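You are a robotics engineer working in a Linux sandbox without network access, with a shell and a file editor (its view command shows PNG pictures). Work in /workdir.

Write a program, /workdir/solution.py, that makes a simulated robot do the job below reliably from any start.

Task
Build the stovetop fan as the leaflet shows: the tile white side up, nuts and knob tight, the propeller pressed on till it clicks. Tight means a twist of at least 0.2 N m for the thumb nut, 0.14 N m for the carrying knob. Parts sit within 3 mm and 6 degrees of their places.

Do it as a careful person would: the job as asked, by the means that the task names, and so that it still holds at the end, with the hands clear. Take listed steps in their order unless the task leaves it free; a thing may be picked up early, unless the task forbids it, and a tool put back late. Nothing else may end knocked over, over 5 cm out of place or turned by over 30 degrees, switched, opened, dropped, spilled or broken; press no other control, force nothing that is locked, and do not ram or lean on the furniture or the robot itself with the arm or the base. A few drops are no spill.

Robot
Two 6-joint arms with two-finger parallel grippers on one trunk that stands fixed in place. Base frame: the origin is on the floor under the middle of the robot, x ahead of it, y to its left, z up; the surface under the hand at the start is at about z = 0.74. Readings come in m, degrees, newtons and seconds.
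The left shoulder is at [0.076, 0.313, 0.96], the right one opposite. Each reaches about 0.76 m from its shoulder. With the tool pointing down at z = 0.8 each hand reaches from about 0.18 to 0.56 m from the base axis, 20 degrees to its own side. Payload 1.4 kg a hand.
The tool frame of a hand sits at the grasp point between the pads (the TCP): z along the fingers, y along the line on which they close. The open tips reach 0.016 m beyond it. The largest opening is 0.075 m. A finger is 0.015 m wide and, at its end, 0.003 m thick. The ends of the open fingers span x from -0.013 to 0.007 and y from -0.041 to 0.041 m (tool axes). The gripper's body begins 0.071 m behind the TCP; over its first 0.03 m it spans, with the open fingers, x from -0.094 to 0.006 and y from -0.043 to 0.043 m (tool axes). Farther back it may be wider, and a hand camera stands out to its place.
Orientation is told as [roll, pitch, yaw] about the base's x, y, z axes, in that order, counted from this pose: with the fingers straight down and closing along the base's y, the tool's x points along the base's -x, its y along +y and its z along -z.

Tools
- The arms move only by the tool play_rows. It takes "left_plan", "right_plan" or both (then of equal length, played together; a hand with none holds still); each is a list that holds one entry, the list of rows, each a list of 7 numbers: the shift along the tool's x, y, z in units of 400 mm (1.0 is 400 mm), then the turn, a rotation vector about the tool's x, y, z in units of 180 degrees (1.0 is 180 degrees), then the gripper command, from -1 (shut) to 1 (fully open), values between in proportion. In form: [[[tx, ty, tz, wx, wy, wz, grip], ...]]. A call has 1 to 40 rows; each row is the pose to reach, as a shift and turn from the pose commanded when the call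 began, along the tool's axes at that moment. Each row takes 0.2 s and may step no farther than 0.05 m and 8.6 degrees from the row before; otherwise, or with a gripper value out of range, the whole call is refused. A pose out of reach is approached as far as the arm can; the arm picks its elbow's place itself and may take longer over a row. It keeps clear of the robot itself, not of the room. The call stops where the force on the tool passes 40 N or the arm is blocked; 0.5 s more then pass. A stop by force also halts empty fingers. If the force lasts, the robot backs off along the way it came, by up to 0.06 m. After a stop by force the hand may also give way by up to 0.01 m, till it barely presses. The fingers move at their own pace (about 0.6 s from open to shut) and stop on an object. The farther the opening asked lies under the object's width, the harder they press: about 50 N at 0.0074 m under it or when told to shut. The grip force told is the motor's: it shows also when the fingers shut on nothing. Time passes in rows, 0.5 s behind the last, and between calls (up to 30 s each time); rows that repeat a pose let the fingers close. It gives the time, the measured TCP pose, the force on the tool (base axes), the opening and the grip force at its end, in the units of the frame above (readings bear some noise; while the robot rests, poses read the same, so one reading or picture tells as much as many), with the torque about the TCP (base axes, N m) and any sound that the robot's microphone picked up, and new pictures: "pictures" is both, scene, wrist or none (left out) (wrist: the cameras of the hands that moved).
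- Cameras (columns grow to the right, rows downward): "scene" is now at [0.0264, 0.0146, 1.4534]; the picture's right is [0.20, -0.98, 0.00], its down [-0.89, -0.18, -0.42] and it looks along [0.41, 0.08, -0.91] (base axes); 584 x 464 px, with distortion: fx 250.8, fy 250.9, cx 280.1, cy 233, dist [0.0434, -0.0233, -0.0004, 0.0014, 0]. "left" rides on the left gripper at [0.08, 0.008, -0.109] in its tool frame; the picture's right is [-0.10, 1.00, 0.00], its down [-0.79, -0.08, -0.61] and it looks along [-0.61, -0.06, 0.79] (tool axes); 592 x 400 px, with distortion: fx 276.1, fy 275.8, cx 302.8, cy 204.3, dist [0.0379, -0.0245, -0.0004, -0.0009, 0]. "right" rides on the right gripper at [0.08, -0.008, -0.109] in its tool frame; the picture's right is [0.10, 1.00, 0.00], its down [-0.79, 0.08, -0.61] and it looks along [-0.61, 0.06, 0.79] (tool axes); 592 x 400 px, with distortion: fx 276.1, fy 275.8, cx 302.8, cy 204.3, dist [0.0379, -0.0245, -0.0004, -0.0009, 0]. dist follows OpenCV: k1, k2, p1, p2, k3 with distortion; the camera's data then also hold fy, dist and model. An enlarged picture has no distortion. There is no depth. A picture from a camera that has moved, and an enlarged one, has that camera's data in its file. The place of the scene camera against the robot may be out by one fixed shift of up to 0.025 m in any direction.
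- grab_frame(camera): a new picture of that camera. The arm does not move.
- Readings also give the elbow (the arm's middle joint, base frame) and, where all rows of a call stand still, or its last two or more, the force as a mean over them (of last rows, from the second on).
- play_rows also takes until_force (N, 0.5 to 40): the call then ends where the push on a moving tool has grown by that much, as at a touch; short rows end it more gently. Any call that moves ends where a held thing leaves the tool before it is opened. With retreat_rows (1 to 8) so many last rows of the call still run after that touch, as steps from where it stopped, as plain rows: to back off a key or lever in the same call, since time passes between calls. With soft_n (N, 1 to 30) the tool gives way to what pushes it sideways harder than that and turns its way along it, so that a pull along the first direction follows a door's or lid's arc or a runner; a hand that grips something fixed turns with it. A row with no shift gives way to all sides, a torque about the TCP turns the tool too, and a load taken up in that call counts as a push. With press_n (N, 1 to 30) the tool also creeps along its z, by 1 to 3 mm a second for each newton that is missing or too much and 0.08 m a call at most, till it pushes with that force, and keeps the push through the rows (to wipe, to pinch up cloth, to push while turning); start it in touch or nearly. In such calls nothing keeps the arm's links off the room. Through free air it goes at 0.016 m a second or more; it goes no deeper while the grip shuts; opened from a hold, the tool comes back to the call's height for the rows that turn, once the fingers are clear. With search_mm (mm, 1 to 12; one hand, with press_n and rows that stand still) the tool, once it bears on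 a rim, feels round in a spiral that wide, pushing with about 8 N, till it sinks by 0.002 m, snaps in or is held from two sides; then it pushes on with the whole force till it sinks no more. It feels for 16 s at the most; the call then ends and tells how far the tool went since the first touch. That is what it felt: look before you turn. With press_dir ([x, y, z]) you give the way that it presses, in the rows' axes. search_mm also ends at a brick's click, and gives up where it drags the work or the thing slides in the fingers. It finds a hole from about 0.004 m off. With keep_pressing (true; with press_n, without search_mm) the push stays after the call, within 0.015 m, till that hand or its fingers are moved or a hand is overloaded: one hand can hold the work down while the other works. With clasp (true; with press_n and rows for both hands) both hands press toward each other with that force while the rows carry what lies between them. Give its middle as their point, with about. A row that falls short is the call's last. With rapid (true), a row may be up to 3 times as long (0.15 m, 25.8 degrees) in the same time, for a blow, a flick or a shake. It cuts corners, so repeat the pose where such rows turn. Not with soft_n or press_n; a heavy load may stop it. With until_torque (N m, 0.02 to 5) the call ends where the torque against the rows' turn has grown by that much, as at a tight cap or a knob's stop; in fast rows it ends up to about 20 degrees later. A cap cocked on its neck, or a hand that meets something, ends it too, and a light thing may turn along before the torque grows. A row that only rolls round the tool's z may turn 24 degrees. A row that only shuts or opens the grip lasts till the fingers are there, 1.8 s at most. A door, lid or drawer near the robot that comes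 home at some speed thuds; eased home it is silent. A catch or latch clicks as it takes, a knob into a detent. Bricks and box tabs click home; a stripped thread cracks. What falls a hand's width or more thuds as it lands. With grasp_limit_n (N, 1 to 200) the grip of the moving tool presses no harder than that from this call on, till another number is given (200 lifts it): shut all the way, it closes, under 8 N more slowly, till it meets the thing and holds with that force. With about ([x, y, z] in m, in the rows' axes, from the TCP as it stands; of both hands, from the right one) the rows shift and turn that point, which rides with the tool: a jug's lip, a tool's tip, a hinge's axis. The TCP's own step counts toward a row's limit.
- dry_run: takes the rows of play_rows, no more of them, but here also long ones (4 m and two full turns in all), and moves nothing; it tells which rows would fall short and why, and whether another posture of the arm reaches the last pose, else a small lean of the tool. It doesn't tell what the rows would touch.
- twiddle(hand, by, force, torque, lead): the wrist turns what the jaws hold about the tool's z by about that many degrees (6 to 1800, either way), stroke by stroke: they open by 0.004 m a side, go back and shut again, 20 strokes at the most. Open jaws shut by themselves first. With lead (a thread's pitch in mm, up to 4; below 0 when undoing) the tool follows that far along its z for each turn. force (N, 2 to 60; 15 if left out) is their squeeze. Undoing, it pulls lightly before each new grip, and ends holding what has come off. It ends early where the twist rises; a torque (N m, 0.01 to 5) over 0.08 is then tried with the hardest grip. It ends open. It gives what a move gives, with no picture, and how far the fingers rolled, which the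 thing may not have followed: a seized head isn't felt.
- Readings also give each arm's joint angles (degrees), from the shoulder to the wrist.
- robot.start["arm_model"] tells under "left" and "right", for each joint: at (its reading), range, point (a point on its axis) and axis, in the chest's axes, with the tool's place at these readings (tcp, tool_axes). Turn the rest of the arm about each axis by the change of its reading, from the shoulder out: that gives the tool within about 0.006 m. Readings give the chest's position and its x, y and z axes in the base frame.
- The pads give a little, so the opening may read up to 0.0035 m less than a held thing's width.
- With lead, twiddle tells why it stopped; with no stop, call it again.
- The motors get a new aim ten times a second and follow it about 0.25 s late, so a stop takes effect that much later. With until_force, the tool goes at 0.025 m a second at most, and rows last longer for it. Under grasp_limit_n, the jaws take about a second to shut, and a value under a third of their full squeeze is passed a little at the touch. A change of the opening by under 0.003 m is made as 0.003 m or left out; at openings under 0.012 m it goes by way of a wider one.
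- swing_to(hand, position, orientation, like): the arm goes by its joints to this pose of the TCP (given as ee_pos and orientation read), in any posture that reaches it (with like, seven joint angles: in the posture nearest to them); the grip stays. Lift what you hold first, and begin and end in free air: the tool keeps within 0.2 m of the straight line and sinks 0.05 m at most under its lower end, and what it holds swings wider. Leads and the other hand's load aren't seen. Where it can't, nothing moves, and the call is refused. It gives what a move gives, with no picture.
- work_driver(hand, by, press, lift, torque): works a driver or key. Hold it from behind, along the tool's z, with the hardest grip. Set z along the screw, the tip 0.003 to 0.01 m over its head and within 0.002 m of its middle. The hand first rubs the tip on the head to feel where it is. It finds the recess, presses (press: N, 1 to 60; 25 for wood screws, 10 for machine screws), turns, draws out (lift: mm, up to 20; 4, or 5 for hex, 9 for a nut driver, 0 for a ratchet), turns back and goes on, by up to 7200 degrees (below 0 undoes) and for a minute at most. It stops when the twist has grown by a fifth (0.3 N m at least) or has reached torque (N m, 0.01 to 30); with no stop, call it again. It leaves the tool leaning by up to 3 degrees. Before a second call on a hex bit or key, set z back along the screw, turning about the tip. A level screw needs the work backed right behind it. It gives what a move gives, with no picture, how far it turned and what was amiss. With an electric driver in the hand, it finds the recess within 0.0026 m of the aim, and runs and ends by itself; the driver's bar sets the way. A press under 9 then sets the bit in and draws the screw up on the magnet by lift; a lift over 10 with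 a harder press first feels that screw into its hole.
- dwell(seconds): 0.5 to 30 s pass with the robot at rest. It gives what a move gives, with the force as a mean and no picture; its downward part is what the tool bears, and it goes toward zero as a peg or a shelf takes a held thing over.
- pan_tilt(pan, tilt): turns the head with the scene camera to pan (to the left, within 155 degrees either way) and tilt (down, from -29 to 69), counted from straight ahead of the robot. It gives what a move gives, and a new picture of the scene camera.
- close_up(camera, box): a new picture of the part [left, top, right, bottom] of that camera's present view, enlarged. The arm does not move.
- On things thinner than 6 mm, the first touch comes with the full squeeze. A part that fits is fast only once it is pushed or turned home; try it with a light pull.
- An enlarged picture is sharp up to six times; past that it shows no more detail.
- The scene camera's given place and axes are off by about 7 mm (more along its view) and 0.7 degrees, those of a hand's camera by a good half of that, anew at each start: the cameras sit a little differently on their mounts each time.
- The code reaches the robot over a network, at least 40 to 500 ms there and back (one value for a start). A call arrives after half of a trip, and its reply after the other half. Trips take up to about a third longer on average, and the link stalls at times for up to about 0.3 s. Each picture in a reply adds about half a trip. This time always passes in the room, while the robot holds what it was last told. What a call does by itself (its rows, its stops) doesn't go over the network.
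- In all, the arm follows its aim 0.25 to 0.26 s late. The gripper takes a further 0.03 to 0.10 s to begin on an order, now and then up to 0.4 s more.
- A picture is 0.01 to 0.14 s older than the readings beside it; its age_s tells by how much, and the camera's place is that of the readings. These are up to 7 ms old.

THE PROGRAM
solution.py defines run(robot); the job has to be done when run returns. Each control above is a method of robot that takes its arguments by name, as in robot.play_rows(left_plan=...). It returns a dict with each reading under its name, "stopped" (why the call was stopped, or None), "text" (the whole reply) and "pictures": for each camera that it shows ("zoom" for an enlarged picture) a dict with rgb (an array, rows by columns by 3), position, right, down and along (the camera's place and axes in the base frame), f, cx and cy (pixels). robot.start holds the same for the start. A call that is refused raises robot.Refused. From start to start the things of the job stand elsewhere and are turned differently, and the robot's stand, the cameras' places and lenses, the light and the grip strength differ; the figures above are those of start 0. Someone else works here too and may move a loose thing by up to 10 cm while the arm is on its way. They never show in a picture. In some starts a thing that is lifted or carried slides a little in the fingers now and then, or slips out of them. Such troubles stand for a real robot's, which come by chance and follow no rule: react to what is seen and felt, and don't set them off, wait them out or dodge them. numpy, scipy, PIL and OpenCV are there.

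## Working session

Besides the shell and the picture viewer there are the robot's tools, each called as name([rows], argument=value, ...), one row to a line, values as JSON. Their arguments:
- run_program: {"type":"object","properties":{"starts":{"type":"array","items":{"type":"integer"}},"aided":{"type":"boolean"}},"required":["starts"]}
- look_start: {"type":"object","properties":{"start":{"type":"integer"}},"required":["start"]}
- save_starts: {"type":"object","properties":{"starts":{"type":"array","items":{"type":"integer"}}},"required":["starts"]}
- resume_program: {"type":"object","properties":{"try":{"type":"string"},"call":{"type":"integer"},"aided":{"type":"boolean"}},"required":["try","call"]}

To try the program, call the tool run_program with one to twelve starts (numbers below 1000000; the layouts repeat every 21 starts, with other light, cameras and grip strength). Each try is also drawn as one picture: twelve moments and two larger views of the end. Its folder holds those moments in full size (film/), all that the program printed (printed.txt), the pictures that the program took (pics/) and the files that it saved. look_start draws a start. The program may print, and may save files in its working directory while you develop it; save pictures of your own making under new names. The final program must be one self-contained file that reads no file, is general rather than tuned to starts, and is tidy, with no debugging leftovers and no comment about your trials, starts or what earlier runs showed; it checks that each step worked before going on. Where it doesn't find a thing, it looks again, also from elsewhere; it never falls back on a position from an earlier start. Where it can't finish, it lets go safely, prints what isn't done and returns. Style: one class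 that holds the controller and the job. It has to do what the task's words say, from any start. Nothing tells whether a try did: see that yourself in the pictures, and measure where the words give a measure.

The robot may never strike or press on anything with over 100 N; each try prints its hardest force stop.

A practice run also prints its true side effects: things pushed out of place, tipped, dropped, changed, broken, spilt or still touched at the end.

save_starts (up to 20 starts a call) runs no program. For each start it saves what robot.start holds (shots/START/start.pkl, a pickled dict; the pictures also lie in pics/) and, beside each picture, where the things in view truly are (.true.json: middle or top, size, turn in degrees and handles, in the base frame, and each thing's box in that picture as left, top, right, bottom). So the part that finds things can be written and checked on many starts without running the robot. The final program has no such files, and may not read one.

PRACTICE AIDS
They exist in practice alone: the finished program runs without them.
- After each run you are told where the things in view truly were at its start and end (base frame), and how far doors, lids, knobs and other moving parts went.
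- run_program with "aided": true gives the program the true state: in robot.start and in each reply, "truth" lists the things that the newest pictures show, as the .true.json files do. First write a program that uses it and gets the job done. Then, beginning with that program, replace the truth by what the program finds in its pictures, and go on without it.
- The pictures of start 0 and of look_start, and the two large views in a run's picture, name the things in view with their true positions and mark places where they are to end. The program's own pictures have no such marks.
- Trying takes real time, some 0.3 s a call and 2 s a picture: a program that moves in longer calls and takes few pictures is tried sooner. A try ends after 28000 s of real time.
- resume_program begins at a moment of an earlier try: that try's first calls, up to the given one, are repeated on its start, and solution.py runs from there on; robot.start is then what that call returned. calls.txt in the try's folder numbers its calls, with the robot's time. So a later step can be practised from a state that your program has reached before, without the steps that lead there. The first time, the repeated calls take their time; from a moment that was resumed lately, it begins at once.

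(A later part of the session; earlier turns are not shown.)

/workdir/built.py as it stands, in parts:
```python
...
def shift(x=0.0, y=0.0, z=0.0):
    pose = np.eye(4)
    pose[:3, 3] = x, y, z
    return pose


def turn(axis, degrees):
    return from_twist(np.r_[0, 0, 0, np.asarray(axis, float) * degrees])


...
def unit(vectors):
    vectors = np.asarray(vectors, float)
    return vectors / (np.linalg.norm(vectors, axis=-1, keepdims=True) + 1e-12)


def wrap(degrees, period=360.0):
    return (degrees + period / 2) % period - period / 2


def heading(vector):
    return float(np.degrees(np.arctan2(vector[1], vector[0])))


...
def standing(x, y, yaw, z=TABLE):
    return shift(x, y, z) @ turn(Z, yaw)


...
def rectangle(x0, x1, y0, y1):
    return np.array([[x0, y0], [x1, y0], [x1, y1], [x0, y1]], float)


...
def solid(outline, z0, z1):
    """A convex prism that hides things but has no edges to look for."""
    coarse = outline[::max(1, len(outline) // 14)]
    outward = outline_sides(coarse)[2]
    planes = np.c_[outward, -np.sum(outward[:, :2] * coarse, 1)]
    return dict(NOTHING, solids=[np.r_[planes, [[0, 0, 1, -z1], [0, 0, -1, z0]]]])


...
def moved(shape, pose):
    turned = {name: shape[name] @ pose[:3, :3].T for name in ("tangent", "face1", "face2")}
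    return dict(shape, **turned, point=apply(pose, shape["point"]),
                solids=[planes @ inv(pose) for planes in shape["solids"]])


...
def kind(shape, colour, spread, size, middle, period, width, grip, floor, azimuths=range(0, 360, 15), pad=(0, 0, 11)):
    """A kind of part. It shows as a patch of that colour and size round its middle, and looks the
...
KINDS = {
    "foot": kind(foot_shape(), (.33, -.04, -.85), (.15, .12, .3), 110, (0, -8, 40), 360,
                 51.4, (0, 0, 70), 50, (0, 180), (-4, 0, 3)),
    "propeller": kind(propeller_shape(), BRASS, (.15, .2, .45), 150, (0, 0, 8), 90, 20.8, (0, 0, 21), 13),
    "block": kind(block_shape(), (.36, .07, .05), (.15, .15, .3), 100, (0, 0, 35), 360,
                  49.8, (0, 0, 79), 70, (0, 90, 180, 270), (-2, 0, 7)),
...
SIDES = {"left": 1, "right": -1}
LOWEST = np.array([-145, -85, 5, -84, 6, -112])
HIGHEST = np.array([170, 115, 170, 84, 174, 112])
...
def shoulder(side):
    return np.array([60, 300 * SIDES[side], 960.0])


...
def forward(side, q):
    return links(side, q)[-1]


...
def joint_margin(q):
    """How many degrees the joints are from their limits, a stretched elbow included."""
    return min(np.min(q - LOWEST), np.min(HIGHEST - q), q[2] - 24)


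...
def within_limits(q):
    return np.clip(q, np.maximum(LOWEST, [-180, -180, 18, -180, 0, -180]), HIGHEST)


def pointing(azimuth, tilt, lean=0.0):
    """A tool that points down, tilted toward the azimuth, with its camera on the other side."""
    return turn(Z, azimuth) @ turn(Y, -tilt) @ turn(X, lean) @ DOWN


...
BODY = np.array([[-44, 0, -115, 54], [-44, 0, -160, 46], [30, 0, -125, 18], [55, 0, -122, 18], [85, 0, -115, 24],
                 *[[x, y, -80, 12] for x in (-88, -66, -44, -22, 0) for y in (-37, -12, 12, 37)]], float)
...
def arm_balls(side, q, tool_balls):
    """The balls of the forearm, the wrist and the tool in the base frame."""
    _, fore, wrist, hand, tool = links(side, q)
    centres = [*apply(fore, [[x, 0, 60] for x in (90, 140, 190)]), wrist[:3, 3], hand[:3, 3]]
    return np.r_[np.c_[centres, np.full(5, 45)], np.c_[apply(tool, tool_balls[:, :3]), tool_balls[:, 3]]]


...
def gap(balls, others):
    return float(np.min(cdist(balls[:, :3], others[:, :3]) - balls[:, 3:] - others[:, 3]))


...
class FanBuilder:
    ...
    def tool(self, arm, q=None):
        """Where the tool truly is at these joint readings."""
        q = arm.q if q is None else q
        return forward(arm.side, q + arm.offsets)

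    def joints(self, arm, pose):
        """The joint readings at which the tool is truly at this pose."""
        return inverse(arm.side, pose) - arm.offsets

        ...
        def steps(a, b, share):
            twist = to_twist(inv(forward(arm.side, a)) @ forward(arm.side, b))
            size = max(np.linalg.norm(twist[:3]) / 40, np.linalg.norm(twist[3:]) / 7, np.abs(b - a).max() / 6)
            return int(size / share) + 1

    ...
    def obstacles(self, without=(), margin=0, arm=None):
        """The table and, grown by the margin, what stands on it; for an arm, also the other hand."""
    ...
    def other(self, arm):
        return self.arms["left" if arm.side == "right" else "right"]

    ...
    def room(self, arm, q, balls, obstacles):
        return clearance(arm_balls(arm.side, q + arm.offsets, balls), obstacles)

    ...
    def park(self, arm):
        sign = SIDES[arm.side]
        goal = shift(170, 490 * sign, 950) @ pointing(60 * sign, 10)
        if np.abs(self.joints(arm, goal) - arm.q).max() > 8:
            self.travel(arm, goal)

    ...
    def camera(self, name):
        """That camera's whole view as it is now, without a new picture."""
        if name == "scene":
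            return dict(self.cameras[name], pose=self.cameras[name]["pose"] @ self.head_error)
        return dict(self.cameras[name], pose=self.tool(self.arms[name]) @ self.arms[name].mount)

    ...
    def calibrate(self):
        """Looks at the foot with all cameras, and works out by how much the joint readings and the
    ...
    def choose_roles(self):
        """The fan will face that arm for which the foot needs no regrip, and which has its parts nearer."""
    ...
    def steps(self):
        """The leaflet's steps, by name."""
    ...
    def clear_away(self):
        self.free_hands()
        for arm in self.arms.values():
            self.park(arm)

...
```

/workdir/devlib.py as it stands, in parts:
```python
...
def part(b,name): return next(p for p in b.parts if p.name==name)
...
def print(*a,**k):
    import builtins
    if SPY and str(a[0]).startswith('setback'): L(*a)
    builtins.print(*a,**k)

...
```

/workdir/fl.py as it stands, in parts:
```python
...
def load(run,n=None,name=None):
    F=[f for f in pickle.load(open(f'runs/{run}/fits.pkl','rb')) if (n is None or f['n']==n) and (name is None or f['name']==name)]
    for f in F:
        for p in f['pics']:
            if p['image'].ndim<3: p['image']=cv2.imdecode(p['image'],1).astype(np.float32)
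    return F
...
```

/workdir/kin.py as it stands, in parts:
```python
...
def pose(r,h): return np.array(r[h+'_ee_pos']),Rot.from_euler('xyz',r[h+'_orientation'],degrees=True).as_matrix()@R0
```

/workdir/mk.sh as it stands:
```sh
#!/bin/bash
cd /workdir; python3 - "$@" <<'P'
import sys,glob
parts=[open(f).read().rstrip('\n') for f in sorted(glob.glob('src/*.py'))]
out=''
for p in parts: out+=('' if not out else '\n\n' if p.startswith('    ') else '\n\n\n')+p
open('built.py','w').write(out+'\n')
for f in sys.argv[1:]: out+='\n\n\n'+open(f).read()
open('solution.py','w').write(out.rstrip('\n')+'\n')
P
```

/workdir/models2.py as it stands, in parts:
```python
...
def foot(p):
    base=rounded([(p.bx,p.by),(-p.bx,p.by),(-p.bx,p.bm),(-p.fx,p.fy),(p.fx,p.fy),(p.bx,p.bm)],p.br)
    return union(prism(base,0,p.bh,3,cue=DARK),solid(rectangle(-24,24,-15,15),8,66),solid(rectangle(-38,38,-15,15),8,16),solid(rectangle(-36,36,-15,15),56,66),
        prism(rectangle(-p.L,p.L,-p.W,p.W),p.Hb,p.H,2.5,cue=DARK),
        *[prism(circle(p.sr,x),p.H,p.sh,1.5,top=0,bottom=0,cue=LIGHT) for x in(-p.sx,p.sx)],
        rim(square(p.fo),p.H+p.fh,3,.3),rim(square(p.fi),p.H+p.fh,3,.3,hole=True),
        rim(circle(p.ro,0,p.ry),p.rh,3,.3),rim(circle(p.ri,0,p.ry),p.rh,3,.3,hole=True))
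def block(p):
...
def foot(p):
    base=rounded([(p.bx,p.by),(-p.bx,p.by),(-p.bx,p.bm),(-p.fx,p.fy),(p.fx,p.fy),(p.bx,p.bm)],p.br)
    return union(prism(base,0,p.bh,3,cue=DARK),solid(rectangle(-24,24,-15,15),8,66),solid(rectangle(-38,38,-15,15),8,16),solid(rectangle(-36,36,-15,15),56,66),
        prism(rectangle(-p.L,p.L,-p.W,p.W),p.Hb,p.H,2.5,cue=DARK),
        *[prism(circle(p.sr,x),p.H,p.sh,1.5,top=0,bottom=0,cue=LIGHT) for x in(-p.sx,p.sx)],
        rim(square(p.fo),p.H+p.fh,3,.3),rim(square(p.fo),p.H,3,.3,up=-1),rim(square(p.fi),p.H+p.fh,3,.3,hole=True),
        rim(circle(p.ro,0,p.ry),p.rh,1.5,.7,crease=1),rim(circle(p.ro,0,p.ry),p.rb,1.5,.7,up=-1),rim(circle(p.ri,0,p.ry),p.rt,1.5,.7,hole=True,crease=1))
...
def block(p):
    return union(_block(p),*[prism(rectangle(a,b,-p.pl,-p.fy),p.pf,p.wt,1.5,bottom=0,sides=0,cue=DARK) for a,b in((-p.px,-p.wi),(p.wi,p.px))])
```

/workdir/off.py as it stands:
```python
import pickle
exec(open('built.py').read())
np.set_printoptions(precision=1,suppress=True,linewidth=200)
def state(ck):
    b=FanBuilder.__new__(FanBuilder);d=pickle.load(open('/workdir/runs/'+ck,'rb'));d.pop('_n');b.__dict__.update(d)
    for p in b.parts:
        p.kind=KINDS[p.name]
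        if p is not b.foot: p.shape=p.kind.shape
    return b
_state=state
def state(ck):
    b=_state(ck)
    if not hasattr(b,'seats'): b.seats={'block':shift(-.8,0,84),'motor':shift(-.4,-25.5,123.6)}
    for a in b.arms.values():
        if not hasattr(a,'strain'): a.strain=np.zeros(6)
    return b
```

```bash
cd /workdir; sed -n '/STEP 6/,/\[363/p' runs/067_start1/log.txt | cut -c1-210 | head -60; echo; sed -n '/STEP 6/,/\[452/p' runs/067_start12/log.txt | cut -c1-210 | tail -32
```

```text
[315 476s] STEP 6 the finned block cpu 60
[316 483s]     mv l  d [-12.   23.  -17.9 -25.6  27.3  68.2] err [-0.14 -0.24  0.25 -0.42 -0.03 -0.56] mm [0.9 1.3 1.2] F [-1.6  0.3 -0.3] sag [ 0.   0.3  0.1 -0.2  0.   0.3]
[317 483s]   fit block q=0.81 at [580.76 209.06 739.42] yaw 74.8 tilt 0.5 d [ 2.7   1.68  0.44 -0.48 -0.32  0.33]
[317 483s]   fit block q=0.81 at [580.76 209.06 739.42] yaw 74.8 tilt 0.6 d [ 0.   -0.    0.   -0.03 -0.    0.01]
[317 483s]   fit block q=0.83 at [580.68 209.06 739.46] yaw -105.2 tilt 0.4 d [ 0.02 -0.08  0.04 -0.14  0.04  0.07]
[317 483s] PICK block ('left', 90, 20) [580.76 209.06]
[319 490s]     mv l  d [  0.2  19.3 -53.5  44.1  -1.4  -4.2] err [-0.06 -0.39  0.53 -0.26 -0.06 -0.12] mm [-0.6  0.6  0.9] F [-1.8 -0.3 -0.7] sag [ 0.   0.1  0.4 -0.3  0.   0.3]
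[320 490s]   fit block q=0.83 at [582.36 207.53 738.86] yaw -105.5 tilt 0.3 d [ 1.06  1.94 -0.57 -0.32 -0.01 -0.28]
[321 493s]     mv l  d [ 0.1  2.2 -0.4 -1.2 -0.2 -0. ] err [ 0.16 -0.37  0.09 -0.36  0.05  0.02] mm [ 1.4 -1.6  3.2] F [-0.5  0.5 -0.9] sag [ 0.  -0.   0.4 -0.4  0.   0.3]
[322 493s]   fit block q=0.84 at [582.56 208.25 739.05] yaw -105.4 tilt 0.3 d [-0.75  0.01  0.19  0.04 -0.03  0.12]
[323 496s]     mv l  d [-0.2  4.   2.1 -5.5 -0.1  0.1] err [ 0.11  0.13 -0.49  0.42  0.09  0.1 ] mm [ 0.2 -0.9  1. ] F [ 0.1  0.4 -0.1] sag [ 0.  -0.   0.4 -0.4  0.   0.3]
[324 496s]   fit block q=0.83 at [581.96 208.88 739.08] yaw -105.4 tilt 0.3 d [-0.44 -0.75  0.03  0.06  0.01  0.05]
[326 498s]   fit block q=0.84 at [581.75 207.84 739.1 ] yaw -105.4 tilt 0.3 d [-0.15  0.27 -0.18  0.3   0.06  0.07]
[327 500s] play_rows {} -> stopped in row 7 (left hand): the held thing left the tool; the commanded pose is now the measured one
[327 500s] setback: the left arm was stopped: stopped in row 7 (left hand): the held thing left the tool; the commanded pose is now the measured one
[331 506s]     mv l  d [-0.1 -1.8 -5.6  7.4 -0.  -0.1] err [ 0.09 -0.04  0.67 -0.05  0.07 -0.32] mm [-2.2 -0.  -3.1] F [ 0.4 -1.   0.2] sag [ 0.  -0.   0.4 -0.4  0.   0.3]
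[333 510s]     mv r  d [-0.  -0.9 -8.3  9.2 -0.  -0. ] err [ 0.09 -0.06  0.03  0.03  0.05  0.18] mm [0.2 0.4 0.1] F [-0.5  0.8 -0.7] sag [ 0.  -0.1  0.2 -0.2 -0.1  0.1]
[334 515s]     mv l  d [-69.8 -62.2  73.8  -3.2   1.8   5.8] err [-0.45 -0.4  -0.33  0.36  0.1  -0.46] mm [-2.1  1.2  2.9] F [ 0.5 -0.8  0.4] sag [-0.4 -0.4  0.1 -0.1  0.1 -0.2]
[335 517s]     mv r  d [-0.3  0.7  8.8 -8.8 -0.  -0.3] err [ 0.06  1.7  -0.66 -0.19 -0.01 -0.01] mm [ 2.1 -3.  -3.3] F [ 0.8 -0.7 -0.2] sag [ 0.   0.5 -0.  -0.2 -0.1  0.1]
[344 517s]   fit propeller q=0.86 at [ 518.16 -459.39  749.65] yaw 46.1 tilt 0.4 d [-4.01 -4.7   9.65  0.05  0.37 -1.88]
[345 517s]   fit block q=0.51 at [565.65 202.33 739.07] yaw 73.7 tilt 0.1 d [ -24.32  -38.91   -0.93   -0.09   -0.11 -102.33]
[346 517s]   fit block q=0.79 at [567.02 208.93 739.96] yaw 73.5 tilt 0.1 d [  32.25   31.98   -0.04    0.03    0.1  -102.51]
[347 517s]   fit motor q=0.82 at [ 463.59 -221.2   735.31] yaw -101.2 tilt 0.5 d [-12.54 -10.7   -4.69  -0.17   0.52  78.78]
[348 517s]   fit knob q=0.80 at [663.56 -36.77 737.48] yaw -1.1 tilt 0.4 d [ 0.39  0.6  -2.52 -0.01 -0.37 -1.11]
[349 517s]   fit nut q=0.81 at [ 494.17 -287.38  741.53] yaw -1.6 tilt 0.3 d [-1.18  1.22  1.53  0.2  -0.16 -1.55]
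[350 517s]   fit nut q=0.78 at [ 366.82 -325.08  740.82] yaw -4.2 tilt 0.2 d [-0.71  0.47  0.82  0.17 -0.1  -4.16]
[351 535s]     mv l  d [ 70.   39.3  -6.4 -52.5  -0.4  -0.1] err [ 0.6   0.85  0.27 -0.18 -0.58 -0.01] mm [-4.3 -5.6 -7.3] F [-0.1 -0.4 -1. ] sag [-0.1 -0.   0.2 -0.2 -0.2 -0.2]
[352 535s]   fit block q=0.81 at [566.71 212.06 739.57] yaw 73.7 tilt 0.4 d [ 2.91  1.18 -0.39 -0.34 -0.11  0.21]
[352 535s]   fit block q=0.81 at [566.73 212.05 739.56] yaw 73.7 tilt 0.4 d [-0.   -0.02 -0.01 -0.02 -0.01  0.01]
[352 535s]   fit block q=0.84 at [566.56 211.96 739.64] yaw -106.0 tilt 0.4 d [ 0.14 -0.12  0.07 -0.07  0.2   0.34]
[352 535s] PICK block ('left', 90, 10) [566.71 212.06]
[354 544s]     mv l  d [ -0.3  37.4 -90.   71.3  -0.2  -5.8] err [ 0.04  1.03 -1.14  1.19 -0.1   0.14] mm [-2.9 -0.2 -4.1] F [-3.3  0.3 -1. ] sag [-0.1 -0.   0.2 -0.2 -0.2 -0.2]
[355 544s]   fit block q=0.82 at [574.43 210.17 740.69] yaw -106.3 tilt 0.2 d [-0.35  7.94  1.06 -0.38  0.18 -0.04]
[356 547s]     mv l  d [ 0.   6.3 -9.5  3.2  0.1 -0.2] err [0.05 3.15 3.   1.87 0.19 0.14] mm [-23.2   4.1 -39. ] F [ 0.3  0.  -1.7] sag [-0.1 -0.   0.2 -0.2 -0.2 -0.2]
[357 547s]   fit block q=0.15 at [562.8  209.37 742.64] yaw -105.9 tilt 0.5 d [  4.03 -10.94   1.97   0.05   0.28   0.45]
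[357 547s] setback: the block has gone
[361 554s]     mv l  d [-0.  -0.3 -8.2  8.5 -0.  -0. ] err [ 0.01 -1.23  5.43 -5.91 -0.07 -0.05] mm [ 10.5  -2.1 -12.5] F [-0.8 -0.2  0.5] sag [-0.1 -0.   0.2 -0.2 -0.2 -0.2]
[363 557s]     mv r  d [ 0.  -1.  -8.2  9.2  0.   0. ] err [-0.02 -0.47 -0.12  0.17 -0.13  0.07] mm [0.  0.6 2.3] F [ 0.3  1.5 -0.5] sag [ 0.   0.5 -0.  -0.2 -0.1  0.1]

[423 544s]   fit fan q=0.69 at [350.29  17.72 736.59] yaw -45.2 tilt 0.1 d [ 0.17  0.23  0.13  0.24 -0.03 -0.05]
[423 544s]   fit block q=0.84 at [349.74  17.11 845.57] yaw -45.3 tilt 1.3 d [ 0.03  0.41 -0.07 -0.21 -0.01  0.06]
[423 544s] WATCH block [ 1.43 -0.23  3.51] tilt [0.6 0.8] yaw -0.0 q 0.83 fan [348.7  17.2 739.1] [ 0.4 -0.3]
[424 547s]     mv l block d [0.  1.9 0.  0.  0.  0. ] err [-0.07 -0.22  0.1  -0.24 -0.2  -0.03] mm [ 0.5 -0.5  1. ] F [-1.5  1.  -3.2] sag [-0.1  0.7  0.7 -0.1  0.1  0.1]
[425 547s]   fit block q=0.82 at [346.8   18.11 834.22] yaw -45.3 tilt 2.3 d [ 0.02 -0.06  0.01 -0.05 -0.01 -0.01]
[427 547s]   fit fan q=0.68 at [350.84  17.95 736.72] yaw -45.3 tilt 0.5 d [ 0.23  0.55  0.13  0.39 -0.13 -0.08]
[427 547s]   fit block q=0.85 at [347.82  17.51 834.12] yaw -45.3 tilt 2.4 d [ 1.14  0.3  -0.06 -0.34 -0.11 -0.06]
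[427 547s] WATCH block [-0.25 -0.85 -8.01] tilt [2.  1.5] yaw -0.0 q 0.82 fan [348.   18.3 739.2] [0.3 0.1]
[428 547s]   fit block q=0.82 at [346.89  18.08 834.25] yaw -45.3 tilt 2.2 d [ 0.04  0.01 -0.06 -0.01 -0.02  0.01]
[430 547s]   fit fan q=0.67 at [350.83  17.84 736.64] yaw -45.3 tilt 0.4 d [ 0.07 -0.09 -0.08 -0.08  0.01  0.01]
[430 547s]   fit block q=0.86 at [346.72  18.   834.39] yaw -45.2 tilt 2.2 d [-0.07 -0.18  0.13  0.09  0.04  0.04]
[430 547s] WATCH block [-0.24 -0.99 11.15] tilt [2.  1.4] yaw 0.0 q 0.82 fan [348.1  18.2 739.1] [ 0.3 -0. ]
[431 552s]     mv l block d [ 0.7 -2.4  6.6 -6.2  1.3  0.7] err [-0.04 -0.02 -0.78  0.58 -0.34 -0.13] mm [ 0.5 -1.4  3.7] F [ 0.7 -0.8  0.3] sag [-0.1  0.7  0.7 -0.1  0.1  0.1]
[432 552s]   fit block q=0.81 at [348.    16.48 824.51] yaw -45.4 tilt 0.7 d [-0.    0.02 -0.01 -0.01  0.01 -0.05]
[434 552s]   fit fan q=0.63 at [350.91  17.72 737.07] yaw -45.3 tilt 0.6 d [ 0.14 -0.03  0.43  0.17 -0.06 -0.07]
[434 552s]   fit block q=0.82 at [346.29  16.46 825.33] yaw -45.1 tilt 0.7 d [-1.18 -1.24  0.83 -0.31  0.41  0.36]
[434 552s] WATCH block [ 0.44 -2.54  2.23] tilt [0.2 0.7] yaw 0.3 q 0.81 fan [350.6  18.1 738.3] [0.7 0.3]
[435 555s]     mv l block d [ 0.1 -0.2  1.3 -1.3  0.7 -0.2] err [-0.04 -0.74 -0.05  0.32 -0.57 -0.03] mm [-1.3 -0.7  5.2] F [-0.1  0.3 -0.6] sag [-0.1  0.7  0.7 -0.1  0.1  0.1]
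[436 555s]   fit block q=0.82 at [348.26  16.86 825.35] yaw -45.7 tilt 1.2 d [-0.02  0.02  0.02  0.03 -0.01  0.01]
[438 555s]   fit fan q=0.64 at [351.35  18.07 737.  ] yaw -45.4 tilt 0.9 d [ 0.06  0.57 -0.08  0.38 -0.02 -0.06]
[438 555s]   fit block q=0.82 at [348.71  17.34 824.44] yaw -45.7 tilt 1.5 d [-0.05  0.66 -0.91 -0.38 -0.09 -0.07]
[438 555s] WATCH block [ 0.32 -1.44  2.16] tilt [-0.6  0.9] yaw -0.1 q 0.82 fan [350.5  18.1 739.2] [0.6 0.7]
[439 557s]     mv l block d [ 0.4  0.8 -0.3  0.1  1.   0.5] err [ 0.1  -0.37 -0.33  0.5  -0.22 -0.09] mm [-1.1 -0.8  4. ] F [-0.8  1.4 -1.5] sag [-0.1  0.7  0.7 -0.1  0.1  0.1]
[440 557s]   fit block q=0.83 at [347.75  16.34 825.09] yaw -45.8 tilt 0.9 d [ 0.01 -0.01  0.01 -0.01 -0.    0.  ]
[442 557s]   fit fan q=0.64 at [351.3   17.92 737.05] yaw -45.4 tilt 0.8 d [ 0.07 -0.14  0.05 -0.13 -0.02  0.02]
[442 557s]   fit block q=0.81 at [348.2   16.71 824.91] yaw -45.8 tilt 1.0 d [ 0.05  0.58 -0.19  0.14 -0.04 -0.05]
[442 557s] WATCH block [ 0.38 -1.59  1.72] tilt [-0.2  0.1] yaw -0.2 q 0.83 fan [349.8  17.6 739.4] [0.6 0.5]
[443 560s]     mv l block d [-0.2  0.4  0.3 -0.4  0.1  0.1] err [-0.02 -0.4  -0.22  0.39 -0.18 -0.06] mm [-0.5 -0.1  3.7] F [-0.1  1.3 -0.1] sag [-0.1  0.7  0.7 -0.1  0.1  0.1]
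[446 564s]     mv l  d [ 0.5 -0.7 -8.1  8.8  0.   0.5] err [-0.26  0.25 -0.09 -0.19 -0.01 -0.16] mm [ 2.   0.5 -1.3] F [-1.4  1.4 -0.7] sag [ 0.1 -0.   0.4 -0.1 -0.   0.1]
[446 564s] setback: the left arm finds no free way
[450 570s]     mv l  d [  0.5   0.9 -10.5   9.6   0.    0.5] err [-0.23  0.21 -0.44 -2.31  0.02  0.12] mm [ 9.7 -6.8  0.8] F [-0.7  0.2 -0.9] sag [ 0.1 -0.   0.4 -0.1 -0.   0.1]
[452 573s]     mv r  d [-0.2  0.5 -9.3  8.9 -0.1 -0.2] err [ 0.01  1.16  0.18 -0.24  0.05 -0.11] mm [ 1.6  1.2 -4.3] F [0.8 0.1 0.3] sag [-0.  -0.1  0.4 -0.1 -0.3  0. ]
```

```bash
cd /workdir; cat mock2.py; echo ------; cat site_eval.py; nproc; free -m
```

```text
exec(open('mock.py').read().split("if __name__")[0])
SEATS=dict(thermometer=shift(0,-57.9,7.3),tile=shift(z=73.5),spacer=shift(60,0,73.5),spacer2=shift(-60,0,73.5),block=shift(z=84),nut=shift(60,0,90.5),nut2=shift(-60,0,90.5),knob=shift(z=175.5),motor=shift(0,-26.7,123.4),propeller=shift(0,-58,138.4)@turn(X,90))
b=Mock(1);b.front=b.arms['right'];b.rear=b.arms['left'];P={p.name:p for p in b.parts};b.parts=[b.foot]
for x,y,yaw in eval(sys.argv[1]):
  b.foot.pose=standing(x,y,yaw);b.foot.shape=b.foot.kind.shape;print('==',x,y,yaw,'foot',[f'{w.side[0]}{w.azimuth}/{w.tilt}' for w in b.usable(b.foot,b.foot.pose,b.ways(b.foot,(0,20)),8,100)])
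  for n,seat in SEATS.items():
    p=P[n.rstrip('2')];out=[]
    for side in SIDES:
      for tilt in dict(propeller=(-30,-20),thermometer=(0,35),motor=(35,40),knob=(0,10)).get(n,(0,)):
        az=range(0,360,5) if not p.kind.period or n=='propeller' else p.kind.azimuths
        r=b.efforts(p,b.foot.pose@seat,[Way(side,a,tilt) for a in az],3,p.kind.width+8)
        if r:
            A=sorted(w.azimuth for w in r);runs=[]
            for a in A:
                if runs and a-runs[-1][1]==5: runs[-1][1]=a
                else: runs.append([a,a])
            w=min(r,key=r.get);out.append(f'{side[0]}{tilt}:'+','.join(f'{a}-{c}' if a!=c else str(a) for a,c in runs)+f'({w.azimuth}:{r[w]-abs(tilt):.0f})')
    if n[:3] not in('til','spa'): print(' ',n[:5],*out)
    b.foot.shape=union(b.foot.shape,moved(p.shape,seat))
------
from off import *
import sys
b=state('050_start1/motor.pkl')
for a in b.arms.values(): a.offsets=np.zeros(6)
b.clutter=[]
mk=lambda n:SimpleNamespace(name=n,kind=KINDS[n],shape=KINDS[n].shape,pose=None,hand=None,fitted=False)
fan=b.foot;b.parts=[fan]
S=dict(thermometer=shift(0,-58,8),tile=shift(0,0,74),s1=shift(60,0,74),s2=shift(-60,0,74),block=shift(0,0,84),n1=shift(60,0,90.6),n2=shift(-60,0,90.6),knob=shift(0,0,175.5),motor=shift(0,-26.4,123.6))
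N=dict(s1='spacer',s2='spacer',n1='nut',n2='nut')
T=dict(thermometer=(35,40),tile=(0,10,20),s1=(0,10,20),s2=(0,10,20),block=(0,10),n1=(0,10),n2=(0,10),knob=(0,10),motor=(40,45))
R=dict(thermometer=5,tile=2,s1=29,s2=29,block=19,n1=12,n2=12,knob=9,motor=28)
TR=pack([TABLE_TOP]+TRUNK['solids'])
def strain(side,q,F,pt):
    lev=jacobian(side,q,pt)[:3].T*180/np.pi/1000
    return lev@(F@forward(side,q)[:3,:3])/STIFFNESS
def ev(site):
    fan.shape=KINDS['foot'].shape;fan.pose=site;o=[]
    e=b.efforts(fan,site,b.ways(fan),8,75);o.append('foot '+' '.join(f"{s[0]}{min([v for w,v in e.items() if w.side==s],default=99):.0f}" for s in SIDES))
    for k,seat in S.items():
        p=mk(N.get(k,k));entry=seat@shift(z=R[k]+4)
        ways=[w for w in b.ways(p,T[k]) if b.is_in_view(p,entry,(fan.pose@entry@grasp(p.kind,w)@b.arms[w.side].mount)[:3,3])]
        e=b.efforts(p,fan.pose@seat,ways,6,p.kind.width+8)
        s=k[:3]+' '+' '.join(f"{s[0]}{min(v for w,v in e.items() if w.side==s):.0f}" for s in SIDES if any(w.side==s for w in e))
        if p.name in('nut','knob'):
            sw={side:b.sweep(a,p,seat@shift(z=2.5)) for side,a in b.arms.items()};side=max(sw,key=lambda s:len(sw[s]))
            cc=[]
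            for t in sw[side]:
                q=inverse(side,fan.pose@t);cc.append(clearance(arm_balls(side,q+strain(side,q,-12*Z,p.kind.pad),gripper_balls(30)),pack(TRUNK['solids'])))
            s+=f" sw {side[0]}{len(sw[side])} c{min(cc,default=0):.0f}"
            fan.pose=fan.pose@turn(Z,-2.3)
        o.append(s);fan.shape=union(fan.shape,moved(p.shape,seat))
    K=KINDS['propeller'];seat=shift(0,-57,138.6)@turn(X,90);front='right' if abs(heading(site[:3,0]))<90 else 'left';rear='left' if front=='right' else 'right'
    def one(side,T,F,pt,op,back):
        q=inverse(side,T);s=strain(side,q,F,pt);qs=[q,inverse(side,back)]
        m=min(map(joint_margin,qs));c=min(clearance(arm_balls(side,x,gripper_balls(op)),TR) for x in qs+[q+s])
        return (np.abs(s[3:]).max()+2*max(0,12-m)+max(0,25-c)+3*max(0,3-joint_margin(q+s)),round(m),round(c),round(np.abs(s[3:]).max()))
    F=fan.pose[:3,1]*25
    f=min((one(front,fan.pose@seat@grasp(K,Way(front,az,t)),F,K.pad,21,fan.pose@seat@shift(z=25)@grasp(K,Way(front,az,t))),az,t) for az in range(45,136,15) for t in (0,-10,-20,-30))
    r=min((one(rear,fan.pose@shift(0,16,138)@pointing(-90,t)@shift(0,0,-8),-F,[0,0,8],75,fan.pose@shift(0,40,138)@pointing(-90,t)@shift(0,0,-8)),t) for t in (40,50,60,70,80))
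    o.append(f'P {f[0][1:]}{f[1:]} R {r[0][1:]}{r[1]}')
    return ' | '.join(o)
if __name__=='__main__':
  for s in eval(sys.argv[1]): print(s,ev(standing(*s)),flush=True)
2
               total        used        free      shared  buff/cache   available
Mem:            3984         316        3709          13         164        3667
Swap:              0           0           0
```

```bash
cd /workdir; cat mock.py; ls shots/1 shots/1/pics; python3 -c "
import json;print(json.dumps(json.load(open('shots/1/pics/000_scene.true.json')))[:1500])"
```

```text
import json,glob,sys,time,traceback
exec(open('built.py').read())
np.set_printoptions(precision=1,suppress=True,linewidth=200)
def truth_pose(t):
    n=t['name'].split()[-1]; c=np.array(t['centre'])*1000
    return standing(c[0],c[1],t['yaw'])@shift(*{'foot':(0,18.5,0),'block':(0,3.5,0),'motor':(0,21.5,0)}.get(n,(0,0,0)))
def things(s): return json.load(open(glob.glob(f'shots/{s}/pics/*scene*.true.json')[0]))['things']
class Mock(FanBuilder):
    def __init__(s,start):
        s.random=np.random.default_rng(0);s.hist=[];s.rowsn=0
        s.arms={side:SimpleNamespace(side=side,offsets=np.zeros(6),opening=OPEN,width=OPEN,load=None,sag=np.zeros(6),moves=np.full(6,2)) for side in SIDES}
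        for side,a in s.arms.items():
            a.aim=a.q=inverse(side,shift(170,490*SIDES[side],950)@pointing(60*SIDES[side],10));a.mount=shift(80,0,-109)@turn(Y,-37.7)@turn(Z,90)
        s.parts=[]
        T=things(start)
        for name,kind in KINDS.items():
            for t in T:
                if t['name'].split()[-1]==name: s.parts.append(SimpleNamespace(name=name,kind=kind,shape=kind.shape,pose=truth_pose(t),hand=None,fitted=False))
        s.foot=s.parts[0];s.clutter=[]
    def send(s,arm,aims,openings=None,**o):
        arm.q=arm.aim=aims[-1];s.rowsn+=len(aims)+3
        if openings: arm.opening=arm.width=openings[-1]
    def sight(s,*a,**k): return True
    def inspect(s,arm): arm.width=arm.load.kind.width
    def pick(s,part,way): s.hist.append(f'{part.name[:3]}:{way.side[0]}{way.azimuth:.0f}/{way.tilt}');super().pick(part,way)
    def put(s,part,pose): s.hist.append(f'>({pose[0,3]:.0f},{pose[1,3]:.0f})');super().put(part,pose)
if __name__=='__main__':
  for st in map(int,sys.argv[1:]):
    b=Mock(st);t=time.time()
    try: b.set_up_foot()
    except Setback as e: b.hist.append('!!'+str(e))
    print(st,f'{time.time()-t:.0f}s {b.rowsn*.2:.0f}s',*b.hist)
shots/1:
pics
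start.pkl

shots/1/pics:
000_left.json
000_left.png
000_left.true.json
000_right.json
000_right.png
000_right.true.json
000_scene.json
000_scene.png
000_scene.true.json
{"time_s": 0.0, "things": [{"name": "fan foot", "centre": [0.314, -0.025, 0.791], "size": [0.15, 0.137, 0.103], "yaw": -60.0, "tilt": 0, "foot_top_z": [0.74, 0.843], "box": [233, 220, 293, 284]}, {"name": "round thermometer", "centre": [0.57, -0.135, 0.747], "size": [0.038, 0.038, 0.015], "yaw": -151.0, "tilt": 0, "foot_top_z": [0.74, 0.755], "box": [280, 175, 292, 186]}, {"name": "thermo tile", "centre": [0.479, 0.093, 0.745], "size": [0.04, 0.04, 0.01], "yaw": -38.0, "tilt": 0, "foot_top_z": [0.74, 0.75], "box": [211, 208, 229, 224]}, {"name": "finned block", "centre": [0.587, 0.217, 0.79], "size": [0.15, 0.059, 0.101], "yaw": -105.0, "tilt": 0, "foot_top_z": [0.74, 0.841], "box": [153, 169, 204, 202]}, {"name": "fan motor", "centre": [0.453, -0.207, 0.755], "size": [0.038, 0.03, 0.043], "yaw": -101.0, "tilt": 90, "foot_top_z": [0.74, 0.77], "box": [310, 197, 322, 211]}, {"name": "insulating spacer", "centre": [0.545, 0.029, 0.745], "size": [0.022, 0.022, 0.01], "yaw": 3.0, "tilt": 0, "foot_top_z": [0.74, 0.75], "box": [234, 192, 241, 199]}, {"name": "insulating spacer", "centre": [0.477, 0.157, 0.745], "size": [0.022, 0.022, 0.01], "yaw": 69.0, "tilt": 0, "foot_top_z": [0.74, 0.75], "box": [195, 216, 203, 224]}, {"name": "thumb nut", "centre": [0.508, -0.279, 0.747], "size": [0.027, 0.027, 0.014], "yaw": -176.0, "tilt": 0, "foot_top_z": [0.74, 0.754], "box": [333, 184, 338, 192]}, {"name": "thumb nut", "centre": [0.381, -0.318, 0.747], "size": [0.027, 0.027, 0.014], "yaw":
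```

```bash
cd /workdir; cat > mock.py <<'E'
"""kinematic mock of the whole job: perfect vision, no friction; reports setbacks, hops, clipping, clearances"""
import json,glob,sys,time,traceback
exec(open('built.py').read())
np.set_printoptions(precision=1,suppress=True,linewidth=200)
def truth_pose(t):
    n=t['name'].split()[-1]; c=np.array(t['centre'])*1000
    return standing(c[0],c[1],t['yaw'])@shift(*{'foot':(0,18.5,0),'block':(0,3.5,0),'motor':(0,21.5,0)}.get(n,(0,0,0)))
def things(s): return json.load(open(glob.glob(f'shots/{s}/pics/*scene*.true.json')[0]))['things']
def play(q): return np.zeros(6)
def fit_pose(shape,pose,*a,**k): return pose,.9
def search_pose(shape,guesses,*a,**k): return guesses[len(guesses)//2],.9
def pocket_evidence(shape,pose,*a): return 5*(np.allclose(pose,B.block.pose))
import pickle
class Rob:
    class Refused(Exception): pass
class Mock(FanBuilder):
    def __init__(s,start,seed=0):
        global B;B=s
        r=Rob();r.start=pickle.load(open(f'shots/{start}/start.pkl','rb'));super().__init__(r)
        s.hist=[];s.rowsn=0;s.R=np.random.default_rng(start*100+seed);s.minroom=(99,);s.mingap=(999,);s.clip=(0,);s.name=''
        T=things(start);s.true={}
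        for name in KINDS:
            for p,t in zip([p for p in s.parts if p.name==name],[t for t in T if t['name'].split()[-1]==name]): p.true=truth_pose(t)
        s.leaf=next((t for t in T if 'leaflet' in t['name']),None)
    def call(s,*a,**k): return {'stopped':None,'heard':'snap'}
    def get_ready(s):
        for side,a in s.arms.items():
            a.offsets=s.R.normal(0,1,6)*[.6,.4,.6,1.8,1.3,3.5];a.q=a.aim=s.joints(a,shift(200,300*SIDES[side],950)@pointing(0,10))
        c=s.cameras['scene'];c['pose']=shift(26,0,1460)@turn(Y,55+90)@turn(Z,-90)
        s.clutter=[]
        if s.leaf is not None:
            t=s.leaf;P=standing(t['centre'][0]*1000,t['centre'][1]*1000,t['yaw']);h=np.array(t['size'][:2])*500
            s.clutter=moved(solid(rectangle(-h[0],h[0],-h[1],h[1]),0,300),P)['solids']
        s.survey();s.calibrate();s.choose_roles()
    def survey(s,*a):
        for a in s.arms.values(): s.park(a)
        for p in s.parts:
            if p.pose is None: p.pose=shift(*s.R.normal(0,[6,4,0]))@p.true;p.rough=True
    def adjust(s): pass
    def zoom(s,name,*a): return s.camera(name)
    def sight(s,p,name,*a,**k):
        if getattr(p,'rough',0) and name!='scene': p.pose=p.true;p.rough=False
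        return True
    def send(s,arm,aims,openings=None,**o):
        s.rowsn+=len(aims)+3
        arm.aim=aims[-1];arm.q=aims[-1]-arm.strain
        if openings:
            arm.opening=openings[-1];arm.width=openings[-1] or getattr(s,'want',20)
        o=s.other(arm);ob=arm_balls(o.side,o.q+o.offsets,BODY)
        for q in aims[::3]: s.mingap=min(s.mingap,(round(gap(arm_balls(arm.side,q+arm.offsets,BODY),ob)),s.name))
    def follow(s,arm,path,*a,**k):
        e=max(np.linalg.norm((forward(arm.side,within_limits(q))-forward(arm.side,q))[:3,3]) for q in path)
        s.clip=max(s.clip,(round(e),s.name,sys._getframe(2).f_code.co_name));super().follow(arm,path,*a,**k);arm.sag=np.zeros(6)
    def slide(s,arm,goal,*a,**k):
        super().slide(arm,goal,*a,**k);e=np.linalg.norm((s.tool(arm)-goal)[:3,3]);s.clip=max(s.clip,(round(e),s.name,sys._getframe(1).f_code.co_name))
    def pick(s,part,way):
        s.want=part.kind.width;s.hist.append(f'{part.name[:3]}:{way.side[0]}{way.azimuth:.0f}/{way.tilt}');super().pick(part,way)
    def brace(s,*a): s.want=49.8;super().brace(*a)
    def put(s,part,pose): s.hist.append(f'>({pose[0,3]:.0f},{pose[1,3]:.0f})');super().put(part,pose)
    def twist(s,arm): return .5
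    def squeeze(s,*a): return {'stopped':None,'heard':'snap'}
    def lean_in(s,part,seat,*a):
        r=super().lean_in(part,seat,*a);return r
def job(st,seed=0,first=0,last=99):
    b=Mock(st,seed);t=time.time();out=[]
    for k,(name,step) in enumerate(b.steps().items()):
        if k>last: break
        b.name=name.split()[-1]+str(k)
        try: step()
        except Setback as e:
            b.hist.append(f'!!{b.name}: {e} @'+'/'.join(f.name for f in traceback.extract_tb(e.__traceback__)[-4:-1]));break
    else:
        try: b.clear_away()
        except Setback as e: b.hist.append(f'!!end: {e}')
    print(st,getattr(b,'front',b.head).side[0],f'cpu{time.time()-t:.0f} gap{b.mingap} clip{b.clip}',*[h for i,h in enumerate(b.hist) if VERB or h[0] in '>!' or b.hist[(i+1)%len(b.hist)][0]=='>'],flush=True);return b
VERB=0
if __name__=='__main__':
    from multiprocessing import Pool
    def f(a): job(*a)
    with Pool(2) as p: p.map(f,[(int(s),0) for s in (sys.argv[1:] or range(21))],1)
E
./mk.sh; grep -n "gap(" built.py; python3 -c "
import json
print([t for t in json.load(open('shots/1/pics/000_scene.true.json'))['things']][-3:])"; time OMP_NUM_THREADS=1 python3 mock.py 1 12
```

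```text
725:def gap(balls, others):
[{'name': 'thumb nut', 'centre': [0.381, -0.318, 0.747], 'size': [0.027, 0.027, 0.014], 'yaw': 40.0, 'tilt': 0, 'foot_top_z': [0.74, 0.754], 'box': [353, 214, 362, 224]}, {'name': 'carrying knob', 'centre': [0.672, -0.027, 0.754], 'size': [0.03, 0.03, 0.029], 'yaw': -23.0, 'tilt': 0, 'foot_top_z': [0.74, 0.769], 'box': [245, 155, 254, 165]}, {'name': 'propeller', 'centre': [0.539, -0.455, 0.755], 'size': [0.16, 0.16, 0.031], 'yaw': 47.0, 'tilt': 0, 'foot_top_z': [0.74, 0.771], 'box': [369, 154, 407, 189]}]
12 r cpu12 gap(53, 'block6') clip(0, 'tile3', 'withdraw') spa:l270/0 >(420,120) foo:l0/0 >(345,20) til:l180/30 >(420,320) spa:l60/30 >(540,480) nut:r70/40 >(540,-120) kno:l120/20 >(540,440) !!motor10: no hand can take the motor @slot_in/bring/fetch
1 r cpu13 gap(52, 'block6') clip(0, 'tile3', 'withdraw') foo:l0/0 >(345,20) blo:l90/20 >(540,200) kno:r45/50 >(540,-120)
real	0m13.921s
user	0m24.701s
sys	0m0.219s
```

```bash
cd /workdir; cat > t.py <<'E'
exec(open('mock.py').read().split("if __name__")[0])
import collections
D=collections.defaultdict(list)
for s in range(21):
    for t in things(s):
        n=t['name'].split()[-1];P=truth_pose(t)
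        side=min(SIDES,key=lambda sd:np.linalg.norm(P[:2,3]-shoulder(sd)[:2]));v=P[:2,3]-shoulder(side)[:2]
        D[n].append((round(np.linalg.norm(v)),s,int(P[0,3]),int(P[1,3]),round(wrap(t['yaw']-heading(v)))))
for n,l in D.items():
    l.sort(reverse=True);print(n,len(l),l[:7],'min x',min(x[2] for x in l))
E
python3 t.py
```

```text
foot 21 [(634, 15, 636, -35, -80), (633, 18, 624, -14, -20), (622, 0, 605, 1, -149), (610, 3, 599, -13, 77), (589, 20, 572, -10, 173), (588, 17, 627, -143, -115), (582, 19, 577, 34, 35)] min x 330
thermometer 21 [(697, 2, 756, 263, 32), (660, 5, 675, -61, -39), (649, 0, 696, 173, -39), (603, 13, 626, 93, 131), (558, 12, 568, -69, 77), (536, 1, 570, -135, -169), (531, 18, 591, 318, 134)] min x 268
tile 21 [(706, 16, 762, 379, -65), (621, 6, 617, 26, -110), (611, 8, 619, -54, -138), (575, 4, 633, 342, 90), (514, 15, 574, 322, 83), (490, 5, 550, 313, 95), (489, 11, 548, 325, -51)] min x 300
block 21 [(692, 5, 739, 171, -90), (686, 8, 741, 375, -16), (674, 10, 722, 174, -84), (662, 11, 721, 338, -20), (653, 13, 712, 335, 178), (633, 6, 693, 319, 31), (613, 2, 615, 39, 24)] min x 501
motor 21 [(611, 4, 622, -61, -118), (537, 2, 570, -136, -130), (509, 10, 519, -79, -104), (508, 12, 485, -22, -97), (506, 7, 498, -47, -121), (504, 18, 484, -28, -85), (500, 13, 537, -150, -116)] min x 380
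spacer 42 [(673, 15, 702, 99, -158), (658, 18, 705, 171, -91), (657, 10, 664, 41, -131), (642, 17, 655, 60, 12), (632, 18, 691, 262, -100), (619, 13, 611, 18, 4), (616, 10, 676, 303, 16)] min x 285
nut 42 [(677, 20, 693, -60, 87), (667, 7, 661, 11, -160), (647, 5, 696, -179, -23), (627, 12, 660, -119, -75), (569, 6, 611, 159, 125), (568, 17, 555, -21, -25), (550, 11, 581, -125, 3)] min x 283
knob 21 [(716, 0, 753, 480, -100), (670, 1, 672, -27, -47), (650, 13, 678, -97, 108), (576, 9, 607, 121, 174), (553, 3, 597, 168, -137), (540, 10, 600, 312, -114), (528, 12, 573, 423, -116)] min x 342
propeller 21 [(668, 16, 728, -300, -96), (621, 10, 648, -99, -29), (599, 20, 658, -275, -115), (583, 6, 625, -155, -160), (574, 14, 631, -239, -84), (527, 9, 571, -430, -75), (521, 15, 581, -316, -50)] min x 484
```

```bash
cd /workdir; ls runs/067_start12; cat runs/067_start12/printed.txt | head -20; ls runs/067_start12/film | head -20; du -sh runs; df -h /workdir | tail -1
```

```text
calls.txt
film
film.png
fits
fits.pkl
kd.pkl
log.txt
mv.pkl
pics
printed.txt
s0.pkl
s1.pkl
s2.pkl
s3.pkl
s4.pkl
s5.pkl
solution.py
setback: the left arm finds no free way
setback: the left arm finds no free way
setback: the left arm finds no free way
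setback: the left arm finds no free way
setback: the left arm finds no free way
setback: the left arm finds no free way
FAILED the finned block
00_0s.png
01_35s.png
02_62s.png
03_111s.png
04_133s.png
05_199s.png
06_242s.png
07_325s.png
08_388s.png
09_520s.png
10_608s.png
11_633s.png
4.0G	runs
/dev/vda        252G  6.3G   75G   8% /
```

```bash
cd /workdir; cat > t.py <<'E'
from off import *
b=state('067_start12/s5.pkl')
KD=pickle.load(open('runs/067_start12/kd.pkl','rb'))
for k in KD:
    if k[0]<=446: a=b.arms[k[1]];a.q=k[3];a.aim=k[2];a.width=a.opening=k[8]
b.block.pose=b.foot.pose@shift(0,0,84)
arm=b.arms['left'];print(arm.q,b.arms['right'].q,arm.width,b.tool(arm)[:3,3],b.tool(b.arms['right'])[:3,3])
balls,ob=b.balls(arm),b.obstacles(arm=arm)
for dz in (0,10,20,40,80):
  for back in (0,30,60):
    t=b.tool(arm);inw=unit((shoulder('left')-t[:3,3])*[1,1,0])
    q=np.clip(b.joints(arm,shift(*Z*dz+inw*back)@t),LOWEST,HIGHEST);print(dz,back,q,round(b.room(arm,q,balls,ob)),round(b.room(arm,q,balls,b.obstacles())),round(joint_margin(q)))
E
python3 t.py
```

```text
[43.1 28.4 74.7 76.3 99.9 87.6] [ 43.6 -24.  118.6  66.   88.2  -3.5] 59.7 [344.6  14.5 950.6] [ 205.5 -158.   999. ]
0 0 [43.1 28.4 74.7 76.3 99.9 87.6] 6 18 8
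0 30 [42.9 21.3 85.  73.1 99.9 87.5] 8 11 11
0 60 [42.7 14.5 93.9 70.9 99.9 87.3] 9 20 13
10 0 [43.1 28.5 72.3 78.6 99.9 87.6] -2 26 5
10 30 [42.9 21.2 82.8 75.3 99.9 87.5] -1 21 9
10 60 [42.7 14.4 91.8 73.1 99.9 87.3] 0 25 11
20 0 [43.1 28.7 69.8 81.  99.9 87.6] -10 30 3
20 30 [42.9 21.3 80.5 77.6 99.9 87.5] -9 31 6
20 60 [42.7 14.4 89.6 75.4 99.9 87.3] -8 31 9
40 0 [43.1 29.4 64.  84.  99.9 87.6] -22 49 0
40 30 [42.9 21.6 75.4 82.3 99.9 87.5] -21 51 2
40 60 [42.7 14.5 84.8 80.  99.9 87.3] -22 51 4
80 0 [43.1 33.1 48.9 84.  99.9 87.6] -26 90 0
80 30 [42.9 23.9 62.9 84.  99.9 87.5] -23 88 0
80 60 [42.7 16.1 73.6 84.  99.9 87.3] -21 88 0
```

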